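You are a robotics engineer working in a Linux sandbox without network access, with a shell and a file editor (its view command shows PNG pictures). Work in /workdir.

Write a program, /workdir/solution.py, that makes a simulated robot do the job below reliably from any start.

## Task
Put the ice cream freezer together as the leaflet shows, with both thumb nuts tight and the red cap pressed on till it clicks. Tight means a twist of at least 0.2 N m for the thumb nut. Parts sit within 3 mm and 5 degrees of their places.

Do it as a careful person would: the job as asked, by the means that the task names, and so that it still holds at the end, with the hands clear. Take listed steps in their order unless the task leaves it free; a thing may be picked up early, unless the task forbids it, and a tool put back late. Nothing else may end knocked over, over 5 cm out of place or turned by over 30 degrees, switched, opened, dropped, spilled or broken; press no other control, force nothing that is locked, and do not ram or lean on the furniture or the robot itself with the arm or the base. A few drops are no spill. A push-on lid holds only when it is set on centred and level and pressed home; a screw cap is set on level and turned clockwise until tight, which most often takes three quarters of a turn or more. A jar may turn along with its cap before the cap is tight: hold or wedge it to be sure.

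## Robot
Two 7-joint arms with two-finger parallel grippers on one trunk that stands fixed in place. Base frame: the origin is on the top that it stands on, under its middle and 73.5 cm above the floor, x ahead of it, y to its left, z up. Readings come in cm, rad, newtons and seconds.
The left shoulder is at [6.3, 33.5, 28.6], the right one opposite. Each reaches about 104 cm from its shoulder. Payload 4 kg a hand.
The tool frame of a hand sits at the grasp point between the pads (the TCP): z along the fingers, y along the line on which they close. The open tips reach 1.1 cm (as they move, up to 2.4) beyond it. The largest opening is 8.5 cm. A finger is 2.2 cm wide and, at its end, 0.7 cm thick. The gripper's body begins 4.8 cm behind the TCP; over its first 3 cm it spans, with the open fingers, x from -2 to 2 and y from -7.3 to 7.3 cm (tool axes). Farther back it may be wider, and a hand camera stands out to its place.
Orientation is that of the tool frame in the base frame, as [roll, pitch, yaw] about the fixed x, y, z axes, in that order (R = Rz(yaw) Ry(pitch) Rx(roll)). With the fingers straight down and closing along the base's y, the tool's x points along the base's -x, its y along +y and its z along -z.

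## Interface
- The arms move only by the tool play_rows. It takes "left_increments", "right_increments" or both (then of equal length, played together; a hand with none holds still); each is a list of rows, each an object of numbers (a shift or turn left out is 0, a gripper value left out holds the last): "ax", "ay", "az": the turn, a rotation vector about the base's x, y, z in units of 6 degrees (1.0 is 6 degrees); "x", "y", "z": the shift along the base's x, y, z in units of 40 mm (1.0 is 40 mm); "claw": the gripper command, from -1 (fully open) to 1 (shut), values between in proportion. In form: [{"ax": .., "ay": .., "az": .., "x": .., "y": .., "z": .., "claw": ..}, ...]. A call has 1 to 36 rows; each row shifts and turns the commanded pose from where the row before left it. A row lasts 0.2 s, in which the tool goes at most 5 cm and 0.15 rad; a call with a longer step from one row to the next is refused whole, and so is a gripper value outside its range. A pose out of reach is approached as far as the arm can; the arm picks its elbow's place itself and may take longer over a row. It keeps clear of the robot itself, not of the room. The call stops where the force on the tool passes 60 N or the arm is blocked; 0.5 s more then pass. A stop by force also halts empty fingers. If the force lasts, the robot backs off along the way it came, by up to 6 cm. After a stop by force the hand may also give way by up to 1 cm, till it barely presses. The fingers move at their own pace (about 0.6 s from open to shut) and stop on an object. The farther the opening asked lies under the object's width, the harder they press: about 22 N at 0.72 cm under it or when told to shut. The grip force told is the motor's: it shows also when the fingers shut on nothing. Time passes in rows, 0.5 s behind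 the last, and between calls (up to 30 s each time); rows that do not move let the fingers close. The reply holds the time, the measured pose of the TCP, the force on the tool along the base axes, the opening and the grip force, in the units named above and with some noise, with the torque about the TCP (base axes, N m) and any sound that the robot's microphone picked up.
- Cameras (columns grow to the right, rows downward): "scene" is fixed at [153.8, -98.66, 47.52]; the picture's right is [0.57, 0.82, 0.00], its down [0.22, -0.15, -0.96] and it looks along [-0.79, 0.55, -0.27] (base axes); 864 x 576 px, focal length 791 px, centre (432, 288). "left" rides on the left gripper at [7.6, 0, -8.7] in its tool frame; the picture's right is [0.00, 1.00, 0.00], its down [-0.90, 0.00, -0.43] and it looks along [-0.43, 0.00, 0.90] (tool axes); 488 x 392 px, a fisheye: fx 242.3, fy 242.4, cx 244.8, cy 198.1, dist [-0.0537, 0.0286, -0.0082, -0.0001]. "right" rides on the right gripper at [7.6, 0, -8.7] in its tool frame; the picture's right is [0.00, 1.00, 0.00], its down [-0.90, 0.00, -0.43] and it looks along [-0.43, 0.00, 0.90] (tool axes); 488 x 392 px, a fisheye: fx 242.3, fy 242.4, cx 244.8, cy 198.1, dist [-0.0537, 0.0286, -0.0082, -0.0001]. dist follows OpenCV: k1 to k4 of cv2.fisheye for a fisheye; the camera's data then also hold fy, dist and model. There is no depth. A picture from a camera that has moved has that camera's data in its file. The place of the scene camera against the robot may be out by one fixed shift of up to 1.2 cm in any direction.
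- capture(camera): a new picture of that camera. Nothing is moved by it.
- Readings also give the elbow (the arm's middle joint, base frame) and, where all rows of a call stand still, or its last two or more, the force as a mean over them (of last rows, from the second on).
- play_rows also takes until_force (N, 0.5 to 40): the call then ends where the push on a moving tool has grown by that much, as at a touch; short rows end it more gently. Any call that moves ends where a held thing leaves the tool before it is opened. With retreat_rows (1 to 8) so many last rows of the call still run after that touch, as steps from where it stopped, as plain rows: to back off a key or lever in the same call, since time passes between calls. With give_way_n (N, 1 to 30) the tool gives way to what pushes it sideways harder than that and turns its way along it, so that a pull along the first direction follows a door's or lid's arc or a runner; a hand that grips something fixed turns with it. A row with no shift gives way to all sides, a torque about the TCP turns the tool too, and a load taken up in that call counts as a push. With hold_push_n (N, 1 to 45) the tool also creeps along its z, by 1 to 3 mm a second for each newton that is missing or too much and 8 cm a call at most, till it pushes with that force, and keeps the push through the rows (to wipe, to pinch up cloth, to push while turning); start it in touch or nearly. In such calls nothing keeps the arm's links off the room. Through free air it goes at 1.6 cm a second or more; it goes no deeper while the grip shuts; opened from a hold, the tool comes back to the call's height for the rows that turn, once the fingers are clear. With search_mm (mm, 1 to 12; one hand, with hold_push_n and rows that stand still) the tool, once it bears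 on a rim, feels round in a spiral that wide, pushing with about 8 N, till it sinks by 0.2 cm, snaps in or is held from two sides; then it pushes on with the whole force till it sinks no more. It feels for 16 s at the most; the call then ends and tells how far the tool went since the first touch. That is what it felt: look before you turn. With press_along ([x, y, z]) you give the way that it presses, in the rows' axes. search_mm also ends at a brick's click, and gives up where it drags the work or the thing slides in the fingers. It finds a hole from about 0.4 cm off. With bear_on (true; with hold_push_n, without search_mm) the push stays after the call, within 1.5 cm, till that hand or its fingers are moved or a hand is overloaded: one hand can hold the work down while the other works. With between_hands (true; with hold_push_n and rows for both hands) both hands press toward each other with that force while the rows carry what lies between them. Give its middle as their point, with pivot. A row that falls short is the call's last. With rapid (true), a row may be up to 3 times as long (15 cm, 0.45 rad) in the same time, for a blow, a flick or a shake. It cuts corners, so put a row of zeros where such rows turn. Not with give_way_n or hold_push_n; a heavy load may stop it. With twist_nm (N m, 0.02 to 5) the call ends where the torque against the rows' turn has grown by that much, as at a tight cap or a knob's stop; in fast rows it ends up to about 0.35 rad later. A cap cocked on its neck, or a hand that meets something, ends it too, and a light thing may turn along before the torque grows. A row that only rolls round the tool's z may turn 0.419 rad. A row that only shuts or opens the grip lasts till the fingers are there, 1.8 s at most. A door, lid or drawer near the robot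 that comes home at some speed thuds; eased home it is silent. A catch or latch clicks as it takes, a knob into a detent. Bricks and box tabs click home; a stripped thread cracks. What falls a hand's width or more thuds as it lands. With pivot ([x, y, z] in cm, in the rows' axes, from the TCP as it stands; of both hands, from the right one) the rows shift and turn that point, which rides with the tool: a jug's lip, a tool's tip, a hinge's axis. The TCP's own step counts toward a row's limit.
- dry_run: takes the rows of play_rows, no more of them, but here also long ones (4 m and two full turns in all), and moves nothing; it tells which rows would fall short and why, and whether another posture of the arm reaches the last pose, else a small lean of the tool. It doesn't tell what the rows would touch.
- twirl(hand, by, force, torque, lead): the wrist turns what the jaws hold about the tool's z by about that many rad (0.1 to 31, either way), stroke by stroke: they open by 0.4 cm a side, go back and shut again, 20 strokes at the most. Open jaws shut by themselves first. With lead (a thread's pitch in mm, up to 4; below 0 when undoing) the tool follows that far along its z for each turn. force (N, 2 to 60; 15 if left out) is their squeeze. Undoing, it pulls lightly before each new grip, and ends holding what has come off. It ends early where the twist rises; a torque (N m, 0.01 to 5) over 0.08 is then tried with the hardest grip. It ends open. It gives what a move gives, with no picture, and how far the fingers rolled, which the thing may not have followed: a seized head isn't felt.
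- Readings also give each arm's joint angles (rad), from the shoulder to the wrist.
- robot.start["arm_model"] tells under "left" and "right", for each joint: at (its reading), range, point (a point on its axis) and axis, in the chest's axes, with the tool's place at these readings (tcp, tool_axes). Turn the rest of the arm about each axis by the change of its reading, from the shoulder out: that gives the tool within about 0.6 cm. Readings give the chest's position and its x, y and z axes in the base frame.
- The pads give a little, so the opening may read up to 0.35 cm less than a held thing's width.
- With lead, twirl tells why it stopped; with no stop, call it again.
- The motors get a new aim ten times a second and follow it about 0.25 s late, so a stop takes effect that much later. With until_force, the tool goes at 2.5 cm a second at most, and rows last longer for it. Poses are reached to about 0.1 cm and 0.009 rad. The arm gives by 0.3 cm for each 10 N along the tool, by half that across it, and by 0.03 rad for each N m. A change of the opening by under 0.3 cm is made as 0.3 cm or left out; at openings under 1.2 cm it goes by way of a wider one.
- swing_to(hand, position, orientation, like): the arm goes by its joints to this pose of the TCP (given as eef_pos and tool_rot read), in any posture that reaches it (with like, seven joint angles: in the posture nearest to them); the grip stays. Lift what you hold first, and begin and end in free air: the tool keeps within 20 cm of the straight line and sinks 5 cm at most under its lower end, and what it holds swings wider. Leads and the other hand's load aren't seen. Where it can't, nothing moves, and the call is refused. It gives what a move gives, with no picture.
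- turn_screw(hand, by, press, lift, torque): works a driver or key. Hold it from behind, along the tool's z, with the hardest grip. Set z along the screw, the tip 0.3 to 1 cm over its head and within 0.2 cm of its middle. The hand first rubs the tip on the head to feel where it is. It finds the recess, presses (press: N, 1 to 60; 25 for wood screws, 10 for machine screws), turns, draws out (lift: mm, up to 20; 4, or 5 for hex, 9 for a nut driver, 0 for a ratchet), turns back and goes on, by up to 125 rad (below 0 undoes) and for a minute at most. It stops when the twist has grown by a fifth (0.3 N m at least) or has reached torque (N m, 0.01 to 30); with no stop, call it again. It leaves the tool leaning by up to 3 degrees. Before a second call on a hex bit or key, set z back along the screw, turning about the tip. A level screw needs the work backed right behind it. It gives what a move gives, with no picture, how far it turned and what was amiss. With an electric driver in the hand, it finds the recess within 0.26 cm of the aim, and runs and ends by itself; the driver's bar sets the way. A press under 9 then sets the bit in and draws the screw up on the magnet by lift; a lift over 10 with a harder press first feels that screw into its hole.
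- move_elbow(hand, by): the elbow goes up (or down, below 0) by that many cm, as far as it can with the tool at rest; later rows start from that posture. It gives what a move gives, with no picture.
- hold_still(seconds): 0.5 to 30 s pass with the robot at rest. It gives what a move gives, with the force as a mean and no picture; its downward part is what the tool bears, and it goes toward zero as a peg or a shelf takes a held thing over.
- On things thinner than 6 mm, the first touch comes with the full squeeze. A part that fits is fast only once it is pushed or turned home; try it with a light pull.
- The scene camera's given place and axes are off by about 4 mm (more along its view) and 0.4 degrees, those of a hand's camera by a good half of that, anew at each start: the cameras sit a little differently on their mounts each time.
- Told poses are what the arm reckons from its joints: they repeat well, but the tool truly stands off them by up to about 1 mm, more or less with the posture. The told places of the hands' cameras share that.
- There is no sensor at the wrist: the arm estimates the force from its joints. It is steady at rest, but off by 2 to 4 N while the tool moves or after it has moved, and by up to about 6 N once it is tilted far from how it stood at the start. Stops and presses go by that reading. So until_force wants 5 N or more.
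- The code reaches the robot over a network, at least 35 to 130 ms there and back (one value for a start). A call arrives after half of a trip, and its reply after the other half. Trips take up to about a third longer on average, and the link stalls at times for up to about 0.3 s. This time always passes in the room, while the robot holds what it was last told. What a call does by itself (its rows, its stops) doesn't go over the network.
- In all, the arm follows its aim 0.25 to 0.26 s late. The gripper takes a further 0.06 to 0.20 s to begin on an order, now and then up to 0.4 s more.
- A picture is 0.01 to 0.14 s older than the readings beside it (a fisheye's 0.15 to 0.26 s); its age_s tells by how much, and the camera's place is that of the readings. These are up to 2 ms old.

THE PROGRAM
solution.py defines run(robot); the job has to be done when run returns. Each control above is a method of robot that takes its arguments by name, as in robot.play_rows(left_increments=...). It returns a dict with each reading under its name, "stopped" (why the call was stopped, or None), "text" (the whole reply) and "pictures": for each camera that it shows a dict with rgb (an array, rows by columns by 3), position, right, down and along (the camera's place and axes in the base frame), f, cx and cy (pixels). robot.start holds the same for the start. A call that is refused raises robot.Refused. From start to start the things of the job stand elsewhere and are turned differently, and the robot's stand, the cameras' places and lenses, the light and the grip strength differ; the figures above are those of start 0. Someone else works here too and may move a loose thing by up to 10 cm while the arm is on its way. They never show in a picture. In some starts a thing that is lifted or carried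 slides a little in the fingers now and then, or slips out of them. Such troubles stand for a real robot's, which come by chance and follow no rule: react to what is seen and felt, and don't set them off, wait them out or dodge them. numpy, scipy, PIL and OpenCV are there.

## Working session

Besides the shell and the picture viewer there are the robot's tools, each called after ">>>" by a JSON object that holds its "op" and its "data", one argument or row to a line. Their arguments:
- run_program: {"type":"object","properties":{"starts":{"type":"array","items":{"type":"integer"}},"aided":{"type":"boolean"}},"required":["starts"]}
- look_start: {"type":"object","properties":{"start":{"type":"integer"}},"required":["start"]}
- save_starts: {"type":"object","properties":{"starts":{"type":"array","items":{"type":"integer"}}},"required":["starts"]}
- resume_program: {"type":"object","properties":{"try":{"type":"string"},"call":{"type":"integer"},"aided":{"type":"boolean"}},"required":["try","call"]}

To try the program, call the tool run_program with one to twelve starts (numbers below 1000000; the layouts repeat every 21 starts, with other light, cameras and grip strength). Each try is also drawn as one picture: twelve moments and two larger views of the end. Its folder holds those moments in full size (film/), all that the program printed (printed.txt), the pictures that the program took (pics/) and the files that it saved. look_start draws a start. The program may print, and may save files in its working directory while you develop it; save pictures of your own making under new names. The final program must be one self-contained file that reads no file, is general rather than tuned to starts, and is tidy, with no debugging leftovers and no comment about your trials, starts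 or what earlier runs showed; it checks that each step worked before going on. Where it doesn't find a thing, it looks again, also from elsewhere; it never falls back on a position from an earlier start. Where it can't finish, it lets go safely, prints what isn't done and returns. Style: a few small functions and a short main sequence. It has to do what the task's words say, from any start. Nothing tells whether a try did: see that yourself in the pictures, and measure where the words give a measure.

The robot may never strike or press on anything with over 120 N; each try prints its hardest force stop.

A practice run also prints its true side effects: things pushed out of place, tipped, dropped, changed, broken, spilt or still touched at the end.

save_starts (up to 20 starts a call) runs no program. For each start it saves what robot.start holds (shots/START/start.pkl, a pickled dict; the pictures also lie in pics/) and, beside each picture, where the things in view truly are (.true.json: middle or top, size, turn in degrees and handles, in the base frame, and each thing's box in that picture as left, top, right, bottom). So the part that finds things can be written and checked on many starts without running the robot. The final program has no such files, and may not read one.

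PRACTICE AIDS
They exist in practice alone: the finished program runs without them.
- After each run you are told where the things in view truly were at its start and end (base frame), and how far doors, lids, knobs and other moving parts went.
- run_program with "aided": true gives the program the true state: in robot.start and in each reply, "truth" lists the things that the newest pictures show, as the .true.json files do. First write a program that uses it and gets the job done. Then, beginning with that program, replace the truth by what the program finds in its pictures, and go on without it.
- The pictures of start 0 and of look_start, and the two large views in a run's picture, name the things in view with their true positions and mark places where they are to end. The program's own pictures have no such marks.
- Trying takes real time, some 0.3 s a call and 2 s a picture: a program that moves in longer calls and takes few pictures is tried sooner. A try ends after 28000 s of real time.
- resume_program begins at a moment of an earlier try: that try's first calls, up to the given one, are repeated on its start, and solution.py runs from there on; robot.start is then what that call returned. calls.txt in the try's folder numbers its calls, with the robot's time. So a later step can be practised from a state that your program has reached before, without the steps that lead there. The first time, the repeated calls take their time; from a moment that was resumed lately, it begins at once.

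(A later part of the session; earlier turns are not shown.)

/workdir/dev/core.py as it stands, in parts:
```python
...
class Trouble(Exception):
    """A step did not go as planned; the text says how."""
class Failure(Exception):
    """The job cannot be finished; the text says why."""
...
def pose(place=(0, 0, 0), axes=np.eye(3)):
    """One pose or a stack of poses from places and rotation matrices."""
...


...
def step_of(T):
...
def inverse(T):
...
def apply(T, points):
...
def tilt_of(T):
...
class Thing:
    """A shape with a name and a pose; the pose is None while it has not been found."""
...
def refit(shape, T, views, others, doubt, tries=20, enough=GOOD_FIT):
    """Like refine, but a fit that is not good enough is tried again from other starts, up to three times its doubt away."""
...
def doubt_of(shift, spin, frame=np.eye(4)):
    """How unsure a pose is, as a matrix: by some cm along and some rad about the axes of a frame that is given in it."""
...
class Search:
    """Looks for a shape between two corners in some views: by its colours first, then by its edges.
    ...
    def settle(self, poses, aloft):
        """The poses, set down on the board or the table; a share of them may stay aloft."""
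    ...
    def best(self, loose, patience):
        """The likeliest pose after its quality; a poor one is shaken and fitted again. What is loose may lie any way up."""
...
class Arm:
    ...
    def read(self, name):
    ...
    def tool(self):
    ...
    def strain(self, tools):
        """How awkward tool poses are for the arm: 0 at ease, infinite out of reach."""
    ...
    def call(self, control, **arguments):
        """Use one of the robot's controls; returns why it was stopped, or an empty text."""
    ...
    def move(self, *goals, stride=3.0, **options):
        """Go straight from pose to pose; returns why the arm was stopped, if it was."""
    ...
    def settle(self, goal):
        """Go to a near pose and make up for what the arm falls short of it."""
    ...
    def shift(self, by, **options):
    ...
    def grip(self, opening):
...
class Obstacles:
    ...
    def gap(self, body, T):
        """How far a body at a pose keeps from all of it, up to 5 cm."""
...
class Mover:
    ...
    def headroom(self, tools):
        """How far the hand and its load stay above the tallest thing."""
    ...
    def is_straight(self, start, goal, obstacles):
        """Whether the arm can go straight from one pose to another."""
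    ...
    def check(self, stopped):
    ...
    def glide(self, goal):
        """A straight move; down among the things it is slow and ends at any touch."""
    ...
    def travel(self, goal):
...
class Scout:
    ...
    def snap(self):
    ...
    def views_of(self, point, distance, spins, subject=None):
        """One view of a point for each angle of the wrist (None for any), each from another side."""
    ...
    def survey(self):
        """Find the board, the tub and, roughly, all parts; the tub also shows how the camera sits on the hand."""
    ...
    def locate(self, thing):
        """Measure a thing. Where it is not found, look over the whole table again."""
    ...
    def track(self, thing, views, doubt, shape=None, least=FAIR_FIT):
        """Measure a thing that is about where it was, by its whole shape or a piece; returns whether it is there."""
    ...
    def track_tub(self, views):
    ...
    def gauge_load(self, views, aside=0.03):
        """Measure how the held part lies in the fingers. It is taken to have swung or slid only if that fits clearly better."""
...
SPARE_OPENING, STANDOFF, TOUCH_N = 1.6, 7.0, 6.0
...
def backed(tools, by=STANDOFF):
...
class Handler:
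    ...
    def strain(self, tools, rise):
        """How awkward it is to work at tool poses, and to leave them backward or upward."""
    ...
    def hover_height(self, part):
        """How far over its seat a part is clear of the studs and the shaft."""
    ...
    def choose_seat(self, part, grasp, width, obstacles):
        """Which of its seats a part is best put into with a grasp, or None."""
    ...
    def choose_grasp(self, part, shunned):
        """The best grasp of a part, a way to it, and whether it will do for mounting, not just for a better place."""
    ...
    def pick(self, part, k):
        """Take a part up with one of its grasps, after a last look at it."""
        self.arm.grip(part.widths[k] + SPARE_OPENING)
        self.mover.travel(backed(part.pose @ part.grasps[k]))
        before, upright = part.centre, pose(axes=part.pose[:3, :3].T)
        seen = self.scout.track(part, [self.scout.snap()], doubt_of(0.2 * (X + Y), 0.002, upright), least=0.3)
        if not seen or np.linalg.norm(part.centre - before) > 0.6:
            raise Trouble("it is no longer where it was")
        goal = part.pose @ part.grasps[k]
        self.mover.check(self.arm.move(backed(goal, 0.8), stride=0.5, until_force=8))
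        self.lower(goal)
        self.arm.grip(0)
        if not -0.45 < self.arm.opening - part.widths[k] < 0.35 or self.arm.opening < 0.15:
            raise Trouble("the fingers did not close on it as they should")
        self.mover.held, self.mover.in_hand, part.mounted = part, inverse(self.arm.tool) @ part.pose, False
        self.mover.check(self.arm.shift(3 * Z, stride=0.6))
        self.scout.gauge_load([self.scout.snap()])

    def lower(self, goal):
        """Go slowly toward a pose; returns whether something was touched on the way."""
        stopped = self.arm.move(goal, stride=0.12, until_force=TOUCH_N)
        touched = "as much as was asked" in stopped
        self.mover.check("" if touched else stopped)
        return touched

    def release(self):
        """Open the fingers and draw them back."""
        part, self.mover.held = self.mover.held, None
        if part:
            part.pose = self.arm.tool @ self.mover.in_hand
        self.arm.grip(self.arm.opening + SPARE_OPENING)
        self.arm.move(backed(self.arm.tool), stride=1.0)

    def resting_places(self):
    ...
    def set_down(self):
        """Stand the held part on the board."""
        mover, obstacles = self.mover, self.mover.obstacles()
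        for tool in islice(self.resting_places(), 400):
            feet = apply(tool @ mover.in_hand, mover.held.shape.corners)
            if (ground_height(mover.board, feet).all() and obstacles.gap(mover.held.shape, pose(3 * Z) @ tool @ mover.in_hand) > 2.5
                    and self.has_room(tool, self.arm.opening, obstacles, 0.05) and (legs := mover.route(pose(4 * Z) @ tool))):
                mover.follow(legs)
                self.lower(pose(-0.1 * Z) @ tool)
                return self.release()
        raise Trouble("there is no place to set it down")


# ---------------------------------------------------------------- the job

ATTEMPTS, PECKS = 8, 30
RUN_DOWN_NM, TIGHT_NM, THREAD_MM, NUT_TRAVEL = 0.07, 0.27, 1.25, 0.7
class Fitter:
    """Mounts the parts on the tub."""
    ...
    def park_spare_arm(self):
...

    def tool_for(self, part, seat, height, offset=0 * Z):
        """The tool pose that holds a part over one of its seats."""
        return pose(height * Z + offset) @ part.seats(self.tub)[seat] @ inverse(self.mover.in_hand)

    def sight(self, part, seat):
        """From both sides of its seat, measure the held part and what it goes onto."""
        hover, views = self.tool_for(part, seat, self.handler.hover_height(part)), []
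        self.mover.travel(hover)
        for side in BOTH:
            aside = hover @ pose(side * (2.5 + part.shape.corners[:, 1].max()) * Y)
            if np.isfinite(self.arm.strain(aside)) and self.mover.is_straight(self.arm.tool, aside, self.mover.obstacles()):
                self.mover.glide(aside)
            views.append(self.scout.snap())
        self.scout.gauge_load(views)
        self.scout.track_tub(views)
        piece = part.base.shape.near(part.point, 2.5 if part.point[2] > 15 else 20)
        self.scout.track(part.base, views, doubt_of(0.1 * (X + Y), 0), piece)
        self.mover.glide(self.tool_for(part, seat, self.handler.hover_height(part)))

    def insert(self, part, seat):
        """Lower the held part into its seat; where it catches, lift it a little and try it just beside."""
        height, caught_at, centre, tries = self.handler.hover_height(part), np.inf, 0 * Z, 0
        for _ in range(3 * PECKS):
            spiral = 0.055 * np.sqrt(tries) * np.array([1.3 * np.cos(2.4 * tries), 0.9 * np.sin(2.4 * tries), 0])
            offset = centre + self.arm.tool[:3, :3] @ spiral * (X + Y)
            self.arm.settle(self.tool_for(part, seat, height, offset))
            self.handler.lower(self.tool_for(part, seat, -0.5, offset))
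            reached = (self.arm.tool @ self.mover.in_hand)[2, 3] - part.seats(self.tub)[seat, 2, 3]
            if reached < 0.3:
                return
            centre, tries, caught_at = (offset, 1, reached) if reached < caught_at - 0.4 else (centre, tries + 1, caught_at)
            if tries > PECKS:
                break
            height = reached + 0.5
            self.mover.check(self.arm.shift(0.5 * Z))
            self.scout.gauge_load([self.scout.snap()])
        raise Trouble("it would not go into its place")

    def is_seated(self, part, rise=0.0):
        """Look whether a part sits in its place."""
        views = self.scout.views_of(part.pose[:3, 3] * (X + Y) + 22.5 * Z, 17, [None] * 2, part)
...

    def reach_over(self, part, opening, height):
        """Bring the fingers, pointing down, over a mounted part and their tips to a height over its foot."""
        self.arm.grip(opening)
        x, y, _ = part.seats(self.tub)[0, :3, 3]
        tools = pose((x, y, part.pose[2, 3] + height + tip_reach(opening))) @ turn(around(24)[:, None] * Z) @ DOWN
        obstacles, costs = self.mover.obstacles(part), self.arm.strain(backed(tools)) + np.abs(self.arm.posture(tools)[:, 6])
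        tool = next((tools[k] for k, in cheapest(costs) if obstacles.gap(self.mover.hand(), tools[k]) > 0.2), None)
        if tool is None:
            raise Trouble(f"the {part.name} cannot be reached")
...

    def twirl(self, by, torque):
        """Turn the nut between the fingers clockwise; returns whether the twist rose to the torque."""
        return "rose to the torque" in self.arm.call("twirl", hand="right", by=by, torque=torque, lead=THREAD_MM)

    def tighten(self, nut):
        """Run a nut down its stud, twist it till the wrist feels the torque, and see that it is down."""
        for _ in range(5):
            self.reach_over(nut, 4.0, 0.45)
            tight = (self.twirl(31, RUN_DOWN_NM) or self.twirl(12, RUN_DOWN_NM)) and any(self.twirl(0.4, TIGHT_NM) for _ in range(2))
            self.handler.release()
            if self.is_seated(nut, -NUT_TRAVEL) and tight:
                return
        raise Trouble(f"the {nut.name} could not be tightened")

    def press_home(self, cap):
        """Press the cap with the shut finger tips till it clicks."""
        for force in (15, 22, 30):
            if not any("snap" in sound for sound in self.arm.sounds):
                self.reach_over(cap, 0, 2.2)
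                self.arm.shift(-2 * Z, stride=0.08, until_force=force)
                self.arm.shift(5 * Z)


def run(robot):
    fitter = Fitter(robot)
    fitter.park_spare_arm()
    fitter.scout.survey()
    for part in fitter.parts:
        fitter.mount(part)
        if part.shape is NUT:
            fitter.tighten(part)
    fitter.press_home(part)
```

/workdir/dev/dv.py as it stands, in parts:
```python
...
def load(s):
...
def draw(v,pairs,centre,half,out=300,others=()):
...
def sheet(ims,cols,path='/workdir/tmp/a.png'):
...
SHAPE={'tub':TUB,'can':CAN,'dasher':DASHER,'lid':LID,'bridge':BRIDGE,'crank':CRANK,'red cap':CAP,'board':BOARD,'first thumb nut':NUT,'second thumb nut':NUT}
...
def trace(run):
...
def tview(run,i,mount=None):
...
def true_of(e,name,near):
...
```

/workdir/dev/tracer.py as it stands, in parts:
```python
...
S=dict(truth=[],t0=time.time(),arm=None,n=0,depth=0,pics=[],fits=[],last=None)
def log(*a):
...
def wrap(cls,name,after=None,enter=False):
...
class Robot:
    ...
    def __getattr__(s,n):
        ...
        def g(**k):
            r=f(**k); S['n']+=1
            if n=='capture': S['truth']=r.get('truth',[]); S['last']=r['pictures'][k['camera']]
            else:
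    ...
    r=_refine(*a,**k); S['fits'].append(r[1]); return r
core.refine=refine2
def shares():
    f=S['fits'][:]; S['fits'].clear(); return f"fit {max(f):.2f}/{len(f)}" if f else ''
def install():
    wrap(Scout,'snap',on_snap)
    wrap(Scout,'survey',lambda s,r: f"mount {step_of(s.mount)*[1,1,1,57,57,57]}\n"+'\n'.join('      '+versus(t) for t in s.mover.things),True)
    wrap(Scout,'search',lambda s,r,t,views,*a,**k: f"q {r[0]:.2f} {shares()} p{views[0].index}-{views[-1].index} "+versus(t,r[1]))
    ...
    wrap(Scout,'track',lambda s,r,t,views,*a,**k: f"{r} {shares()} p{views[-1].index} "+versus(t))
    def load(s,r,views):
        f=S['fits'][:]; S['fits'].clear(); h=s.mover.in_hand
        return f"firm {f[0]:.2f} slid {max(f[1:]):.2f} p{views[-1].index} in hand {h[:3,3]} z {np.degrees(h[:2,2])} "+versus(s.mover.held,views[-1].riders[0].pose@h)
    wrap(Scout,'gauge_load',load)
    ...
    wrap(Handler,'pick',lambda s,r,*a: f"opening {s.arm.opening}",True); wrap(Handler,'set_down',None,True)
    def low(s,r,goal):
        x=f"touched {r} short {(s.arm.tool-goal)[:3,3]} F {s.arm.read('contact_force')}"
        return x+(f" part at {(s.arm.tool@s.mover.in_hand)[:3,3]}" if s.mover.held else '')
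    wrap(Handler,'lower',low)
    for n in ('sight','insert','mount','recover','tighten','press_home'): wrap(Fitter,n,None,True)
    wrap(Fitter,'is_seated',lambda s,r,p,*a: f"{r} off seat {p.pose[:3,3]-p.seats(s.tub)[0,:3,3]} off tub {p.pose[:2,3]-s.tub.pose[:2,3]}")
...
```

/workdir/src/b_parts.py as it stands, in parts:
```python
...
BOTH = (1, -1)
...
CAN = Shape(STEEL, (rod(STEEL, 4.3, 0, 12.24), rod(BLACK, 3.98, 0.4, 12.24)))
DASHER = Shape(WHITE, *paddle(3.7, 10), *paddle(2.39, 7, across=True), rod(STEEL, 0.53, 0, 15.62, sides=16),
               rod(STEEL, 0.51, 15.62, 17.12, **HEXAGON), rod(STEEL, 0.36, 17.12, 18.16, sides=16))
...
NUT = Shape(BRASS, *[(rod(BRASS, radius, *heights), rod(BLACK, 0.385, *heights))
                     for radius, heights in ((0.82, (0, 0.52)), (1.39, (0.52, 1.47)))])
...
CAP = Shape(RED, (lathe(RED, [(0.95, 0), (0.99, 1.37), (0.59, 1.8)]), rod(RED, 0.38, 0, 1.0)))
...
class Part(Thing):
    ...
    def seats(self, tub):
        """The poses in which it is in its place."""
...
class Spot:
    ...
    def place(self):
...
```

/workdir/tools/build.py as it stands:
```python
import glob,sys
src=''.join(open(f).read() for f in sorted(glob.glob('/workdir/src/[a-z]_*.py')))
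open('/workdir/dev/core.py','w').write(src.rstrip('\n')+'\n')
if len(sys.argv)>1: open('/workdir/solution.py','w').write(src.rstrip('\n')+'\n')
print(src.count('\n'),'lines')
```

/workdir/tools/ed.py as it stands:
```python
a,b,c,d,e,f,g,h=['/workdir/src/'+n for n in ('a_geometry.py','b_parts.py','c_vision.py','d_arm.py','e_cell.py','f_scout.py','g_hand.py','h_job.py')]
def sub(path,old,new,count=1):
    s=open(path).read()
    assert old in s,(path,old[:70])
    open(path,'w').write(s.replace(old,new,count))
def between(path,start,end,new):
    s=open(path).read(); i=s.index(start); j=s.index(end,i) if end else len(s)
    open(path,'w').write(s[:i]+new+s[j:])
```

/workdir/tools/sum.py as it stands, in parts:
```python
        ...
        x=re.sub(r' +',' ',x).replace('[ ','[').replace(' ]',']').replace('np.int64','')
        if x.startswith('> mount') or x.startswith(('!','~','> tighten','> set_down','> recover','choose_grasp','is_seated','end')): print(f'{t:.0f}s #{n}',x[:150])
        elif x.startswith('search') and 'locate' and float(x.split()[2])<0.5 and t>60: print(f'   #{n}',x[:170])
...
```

```bash
cd /workdir && python - <<'E'
import sys; sys.path.insert(0,'tools')
from ed import *
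sub(g,'''        self.mover.check(self.arm.shift(3 * Z, stride=0.6))
        self.scout.gauge_load([self.scout.snap()])

    def lower(self, goal):
        """Go slowly toward a pose; returns whether something was touched on the way."""
        stopped = self.arm.move(goal, stride=0.12, until_force=TOUCH_N)
        touched = "as much as was asked" in stopped
        self.mover.check("" if touched else stopped)
        return touched
''','''        self.lift()
        self.scout.gauge_load([self.scout.snap()], aside=0.15)

    def lift(self):
        """Raise the held part straight up till it is free."""
        held, obstacles = self.arm.tool @ self.mover.in_hand, self.mover.obstacles()
        rise = next((rise for rise in range(3, 22) if obstacles.gap(self.mover.held.shape, pose(rise * Z) @ held) > 1.2), 3)
        self.mover.check(self.arm.shift(rise * Z, stride=0.6))

    def lower(self, *goals):
        """Go slowly from pose to pose, till something is touched."""
        stopped = self.arm.move(*goals, stride=0.12, until_force=TOUCH_N)
        self.mover.check("" if "as much as was asked" in stopped else stopped)
''')
sub(g,'''        part, self.mover.held = self.mover.held, None
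        if part:
            part.pose = self.arm.tool @ self.mover.in_hand
        self.arm.grip(self.arm.opening + SPARE_OPENING)
        self.arm.move(backed(self.arm.tool), stride=1.0)
''','''        part, self.mover.held = self.mover.held, None
        if part:
            part.pose = self.arm.tool @ self.mover.in_hand
        self.arm.grip(self.arm.opening + SPARE_OPENING)
        self.arm.move(backed(self.arm.tool), stride=1.0)
''')
open(g,'a').write('''    def get_clear(self):
        """Whatever has happened: put down what is still held, and take the open hand out from among the things."""
        if self.mover.held:
            self.lift()
            self.set_down()
        elif self.mover.headroom(self.arm.tool) < 2:
            self.release()


''')
s=open(g).read(); open(g,'w').write(s.replace('set it down")\n\n\n    def get_clear','set it down")\n\n    def get_clear'))
sub(h,'ATTEMPTS, PECKS = 8, 30','ATTEMPTS, PECKS = 10, 45')
between(h,'    def tool_for','    def reach_over','''    def tool_for(self, part, seat, height, offset=0 * Z):
        """The tool pose that holds a part over one of its seats."""
        return pose(height * Z + offset) @ part.seats(self.tub)[seat] @ inverse(self.mover.in_hand)

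    def height_of(self, part):
        """How far the held part is over its seat."""
        return (self.arm.tool @ self.mover.in_hand)[2, 3] - self.tub.pose[2, 3] - part.height

    def sight(self, part, seat):
        """From both sides of its seat, measure the held part and what it goes onto."""
        hover, views = self.tool_for(part, seat, self.handler.hover_height(part)), []
        self.mover.travel(hover)
        for side in BOTH:
            aside = hover @ pose(side * (2.5 + part.shape.corners[:, 1].max()) * Y)
            if np.isfinite(self.arm.strain(aside)) and self.mover.is_straight(self.arm.tool, aside, self.mover.obstacles()):
                self.mover.glide(aside)
            views.append(self.scout.snap())
        self.scout.gauge_load(views)
        self.scout.track_tub(views)
        for spot, _ in part.stages:
            self.scout.track(spot.thing, views, doubt_of(0.1 * (X + Y), 0), spot.edges, least=0.3)

    def feel_down(self, part, seat, offset, floor):
        """Lower the held part to a height over its seat; where it catches, lift it a little and try it just beside.

        Returns the offset from the seat with which it got there.
        """
        centre, caught_at, tries, height = offset, np.inf, 0, self.height_of(part)
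        self.arm.settle(self.tool_for(part, seat, height, offset))
        while tries <= PECKS:
            way = [self.tool_for(part, seat, each, offset) for each in (height, floor - 0.5)]
            self.handler.lower(pose((height - self.height_of(part)) * Z) @ self.arm.tool, *way)
            if self.height_of(part) > floor + 0.35:
                self.scout.gauge_load([self.scout.snap()])
            reached = self.height_of(part)
            if reached < floor + 0.35:
                return offset
            centre, caught_at, tries = (offset, reached, 1) if reached < caught_at - 0.45 else (centre, caught_at, tries + 1)
            aside = (0.1 + 0.006 * tries) * np.sqrt(0.755 * tries % 1) * np.array([1.15 * np.cos(3.58 * tries), np.sin(3.58 * tries), 0])
            offset, height = centre + self.arm.tool[:3, :3] @ aside * (X + Y), reached + 0.45
        raise Trouble("it would not go into its place")

    def insert(self, part, seat):
        """Bring the held part down into its seat, stage by stage; what the aim was off in one is allowed for in the next."""
        error = 0 * Z
        for spot, floor in part.stages:
            aim = spot.place - part.spot.place
            if self.height_of(part) > self.handler.hover_height(part) - 1 and spot is part.stages[0][0]:
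                self.mover.glide(self.tool_for(part, seat, self.handler.hover_height(part), aim))
            error = self.feel_down(part, seat, aim + error, floor) - aim

    def lies_in_seat(self, part, rise=0.0):
        errors = step_of(inverse(part.seats(self.tub)) @ part.pose) - np.append(rise * Z, 0 * Z)
        error = errors[np.abs(errors[:, 5]).argmin()]
        askew = np.linalg.norm(error[3:5]) > 0.12 or len(errors) == 2 and abs(error[5]) > 0.08
        return np.linalg.norm(error[:2]) < 0.4 and abs(error[2]) < 0.3 and not askew

    def is_seated(self, part, rise=0.0):
        """Look whether a part sits in its place."""
        views = self.scout.views_of(part.pose[:3, 3] * (X + Y) + 22.5 * Z, 17, [None] * 2, part)
        self.scout.track_tub(views)
        part.mounted = self.scout.track(part, views, doubt_of(0.15, (0.01, 0.01, 0.03)), least=0.3)
        return part.mounted and self.lies_in_seat(part, rise)

    def put_on(self, part, shunned):
        """One try to mount a part; one that lies badly is only brought to a better place. Returns whether it is on."""
        self.scout.locate(part)
        if self.lies_in_seat(part):
            part.mounted = True
            return True
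        grasp, mounts = self.handler.choose_grasp(part, shunned)
        shunned.append(part.pose @ part.grasps[grasp])
        self.handler.pick(part, grasp)
        seat = self.handler.choose_seat(part, inverse(self.mover.in_hand), self.arm.opening, self.mover.obstacles())
        if not mounts or seat is None:
            self.handler.set_down()
            return False
        self.sight(part, seat)
        self.insert(part, seat)
        self.handler.release()
        part.mounted = True
        return self.is_seated(part)

    def persist(self, step, part, *details):
        """Try a step with a part till it works."""
        troubled = False
        for _ in range(ATTEMPTS):
            try:
                if troubled:
                    self.handler.get_clear()
                troubled = False
                if step(part, *details):
                    return
            except Trouble as trouble:
                print(f"{part.name}: {trouble}; trying again")
                troubled = True
        raise Failure(f"all tries with the {part.name} went wrong")

''')
between(h,'    def twirl',None,'''    def twirl(self, by, torque):
        """Turn the nut between the fingers clockwise; returns whether the twist rose to the torque."""
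        return "rose to the torque" in self.arm.call("twirl", hand="right", by=by, torque=torque, lead=THREAD_MM)

    def tighten(self, nut):
        """Run a nut down its stud and twist it till the wrist feels the torque; returns whether it is down and tight."""
        self.reach_over(nut, 4.0, 0.45)
        tight = any(self.twirl(15, RUN_DOWN_NM) for _ in range(4)) and any(self.twirl(0.4, TIGHT_NM) for _ in range(3))
        self.handler.release()
        return self.is_seated(nut, -NUT_TRAVEL) and tight

    def press_home(self, cap, forces):
        """Press the cap with the shut finger tips, harder at each try; returns whether it has clicked."""
        if not self.has_clicked():
            self.reach_over(cap, 0, 2.2)
            self.arm.shift(-2 * Z, stride=0.08, until_force=next(forces, 35))
            self.arm.shift(5 * Z)
        return self.has_clicked() and self.is_seated(cap)

    def has_clicked(self):
        return any("snap" in sound for sound in self.arm.sounds)

    def fit(self, part):
        """Put a part on, and fasten it if it is a nut or the cap."""
        self.arm.sounds.clear()
        self.persist(self.put_on, part, [])
        if part.shape is NUT:
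            self.persist(self.tighten, part)
        if part.shape is CAP:
            self.persist(self.press_home, part, iter((15, 22, 30)))

    def withdraw(self):
        """Leave the hand empty and clear of everything."""
        try:
            self.handler.get_clear()
        except Trouble:
            self.arm.shift(-self.arm.tool[2, 3] * Z, stride=0.3, until_force=TOUCH_N)
            self.handler.release()


def run(robot):
    fitter = Fitter(robot)
    to_do = list(fitter.parts)
    try:
        fitter.park_spare_arm()
        fitter.scout.survey()
        while to_do:
            fitter.fit(to_do[0])
            to_do.pop(0)
        print("The freezer is put together.")
    except (Failure, Trouble) as reason:
        print(f"Stopped, as {reason}. Not fitted: {', '.join(part.name for part in to_do)}.")
    fitter.withdraw()
''')
sub(h,'''        error = 0 * Z
        for spot, floor in part.stages:
            aim = spot.place - part.spot.place
            if self.height_of(part) > self.handler.hover_height(part) - 1 and spot is part.stages[0][0]:
                self.mover.glide(self.tool_for(part, seat, self.handler.hover_height(part), aim))
            error''','''        error = 0 * Z
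        self.mover.glide(self.tool_for(part, seat, self.handler.hover_height(part)))
        for spot, floor in part.stages:
            aim = spot.place - part.spot.place
            error''')
sub('/workdir/dev/tracer.py','''    def load(s,r,views):
        f=S['fits'][:]; S['fits'].clear(); h=s.mover.in_hand
        return f"firm {f[0]:.2f} slid {max(f[1:]):.2f} p''','''    def load(s,r,views,**k):
        f=S['refits'][-3:]; S['fits'].clear(); h=s.mover.in_hand
        return f"fits {np.array(f)} p''')
sub('/workdir/dev/tracer.py','''core.refine=refine2
''','''core.refine=refine2
_refit=core.refit; S['refits']=[]
def refit2(*a,**k):
    r=_refit(*a,**k); S['refits'].append(r[1]); return r
core.refit=refit2
''')
sub('/workdir/dev/tracer.py','''    def low(s,r,goal):
        x=f"touched {r} short''','''    def low(s,r,*goals):
        goal=goals[-1]; x=f"short''')
sub('/workdir/dev/tracer.py',"for n in ('sight','insert','mount','recover','tighten','press_home'): wrap(Fitter,n,None,True)","for n in ('sight','insert','fit','tighten','press_home'): wrap(Fitter,n,None,True)\n    wrap(Handler,'get_clear',None,True); wrap(Mover,'follow',lambda s,r,legs: s.held and f\"{['swing' if l.ndim==1 else l[:3,3].round(0).tolist() for l in legs]}\")")
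sub('/workdir/dev/tracer.py',"            r=f(**k); S['n']+=1\n","""            try: r=f(**k)
            except s.Refused as e: log('   ~ REFUSED',n,e,S['arm'].read('joint angles'),np.round(k.get('like',0),2),np.round(k.get('position',0),1)); raise
            S['n']+=1
""")
sub('/workdir/tools/sum.py',"x.startswith('> mount') or","x.startswith('> fit') or"); sub('/workdir/tools/sum.py',"'> recover'","'> get_clear','Trace'")
E
python tools/build.py; cat > tools/u7.py <<'E'
import sys; sys.path.insert(0,'/workdir/dev')
from dv import *
# dasher in the can, and the can that fell into the tub
def things_at(e,*names): return [Thing(n,SHAPE[n],e['things'][n]) for n in names]
for run,ks in (('030_start13',(28,29)),('030_start9',(36,37)),('030_start7',(35,36)),('030_start13',(56,57))):
    tr=trace(run); e=tr[ks[1]]; V=[tview(run,k) for k in ks]
    if e['held'] or tr[ks[0]]['held']: print('held',run,ks,[ (k,tr[k]['held']) for k in range(ks[0]-2,ks[1]+4)]); continue
    T,q=refit(DASHER,e['things']['dasher'],V,things_at(e,'tub','can'),doubt_of(0.15,(0.01,0.01,0.03))); c=T[:3]@np.append(DASHER.middle,1)
    print(run,f'{q:.2f}',c-true_of(e,'dasher',c)['centre'],np.degrees(tilt_of(T)))
tr=trace('030_start1')
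for ks in ((17,18,19),(20,21,22,23,24,25,26,27)):
    V=[tview('030_start1',k) for k in ks]; e=tr[ks[0]]; known=things_at(e,'tub','dasher','lid','bridge','crank'); tub=known[0]; t0=time.time()
    q,T=Search(CAN,tub.centre-(11,11,8),tub.centre+11,V,known,things_at(e,'board')[0]).best(True,30); c=T[:3]@np.append(CAN.middle,1)
    print(f'{q:.2f}',c,true_of(tr[-1],'can',c),np.degrees(tilt_of(T)),time.time()-t0)
E
python tools/u7.py
```

```text
1398 lines
030_start13 0.55 [-0.01 -0.07 -0.08] 0.22614061371411606
030_start9 0.53 [-0.01 -0.04 -0.05] 0.559145519602962
030_start7 0.34 [-0.22 -0.28 -0.26] 2.2154974103918432
030_start13 0.54 [ 0.   -0.   -0.18] 0.19703090652402028
0.74 [ 47.99 -16.71   8.69] {'name': 'cream can', 'centre': [48.1, -16.6, 8.7], 'size': [8.4, 8.4, 12.2], 'yaw': 54.0, 'tilt': 0, 'foot_top_z': [2.6, 14.8]} 0.22702794683921013 1.7434308528900146
0.83 [ 48.01 -16.69   8.8 ] {'name': 'cream can', 'centre': [48.1, -16.6, 8.7], 'size': [8.4, 8.4, 12.2], 'yaw': 54.0, 'tilt': 0, 'foot_top_z': [2.6, 14.8]} 0.09509787153960414 3.1071717739105225
```

```bash
cd /workdir && cat > tools/u8.py <<'E'
import sys; sys.path.insert(0,'/workdir/dev')
from dv import *
def things_at(e,*names): return [Thing(n,SHAPE[n],e['things'][n]) for n in names]
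run='030_start7'; tr=trace(run); print([(k,tr[k]['held']) for k in range(31,39)]); ims=[]
ks=(34,35); e=tr[ks[1]]; V=[tview(run,k) for k in ks]; known=things_at(e,'tub','can')
T,q=refit(DASHER,e['things']['dasher'],V,known,doubt_of(0.15,(0.01,0.01,0.03))); c=T[:3]@np.append(DASHER.middle,1)
print(q,c,true_of(e,'dasher',c),np.degrees(tilt_of(T)),e['things']['dasher'][:3,3])
for v in V:
    c=apply(T,np.array([[0,0,13.]]))[0]; ims.append(np.uint8(255*(draw(v,[(DASHER,T)],c,6*242/np.linalg.norm(c-v.eye),600,known)/255)**0.7))
sheet(ims,2)
E
python tools/u8.py
```

```text
[(31, 'dasher'), (32, 'dasher'), (33, 'dasher'), (34, None), (35, None), (36, None), (37, None), (38, None)]
0.392029586975644 [ 49.53 -20.08  12.06] {'name': 'dasher', 'centre': [49.6, -20.0, 12.1], 'size': [7.4, 7.3, 18.2], 'yaw': -87.0, 'tilt': 0, 'foot_top_z': [3.0, 21.2]} 0.1377866567406341 [ 49.81 -19.75   3.19]
```

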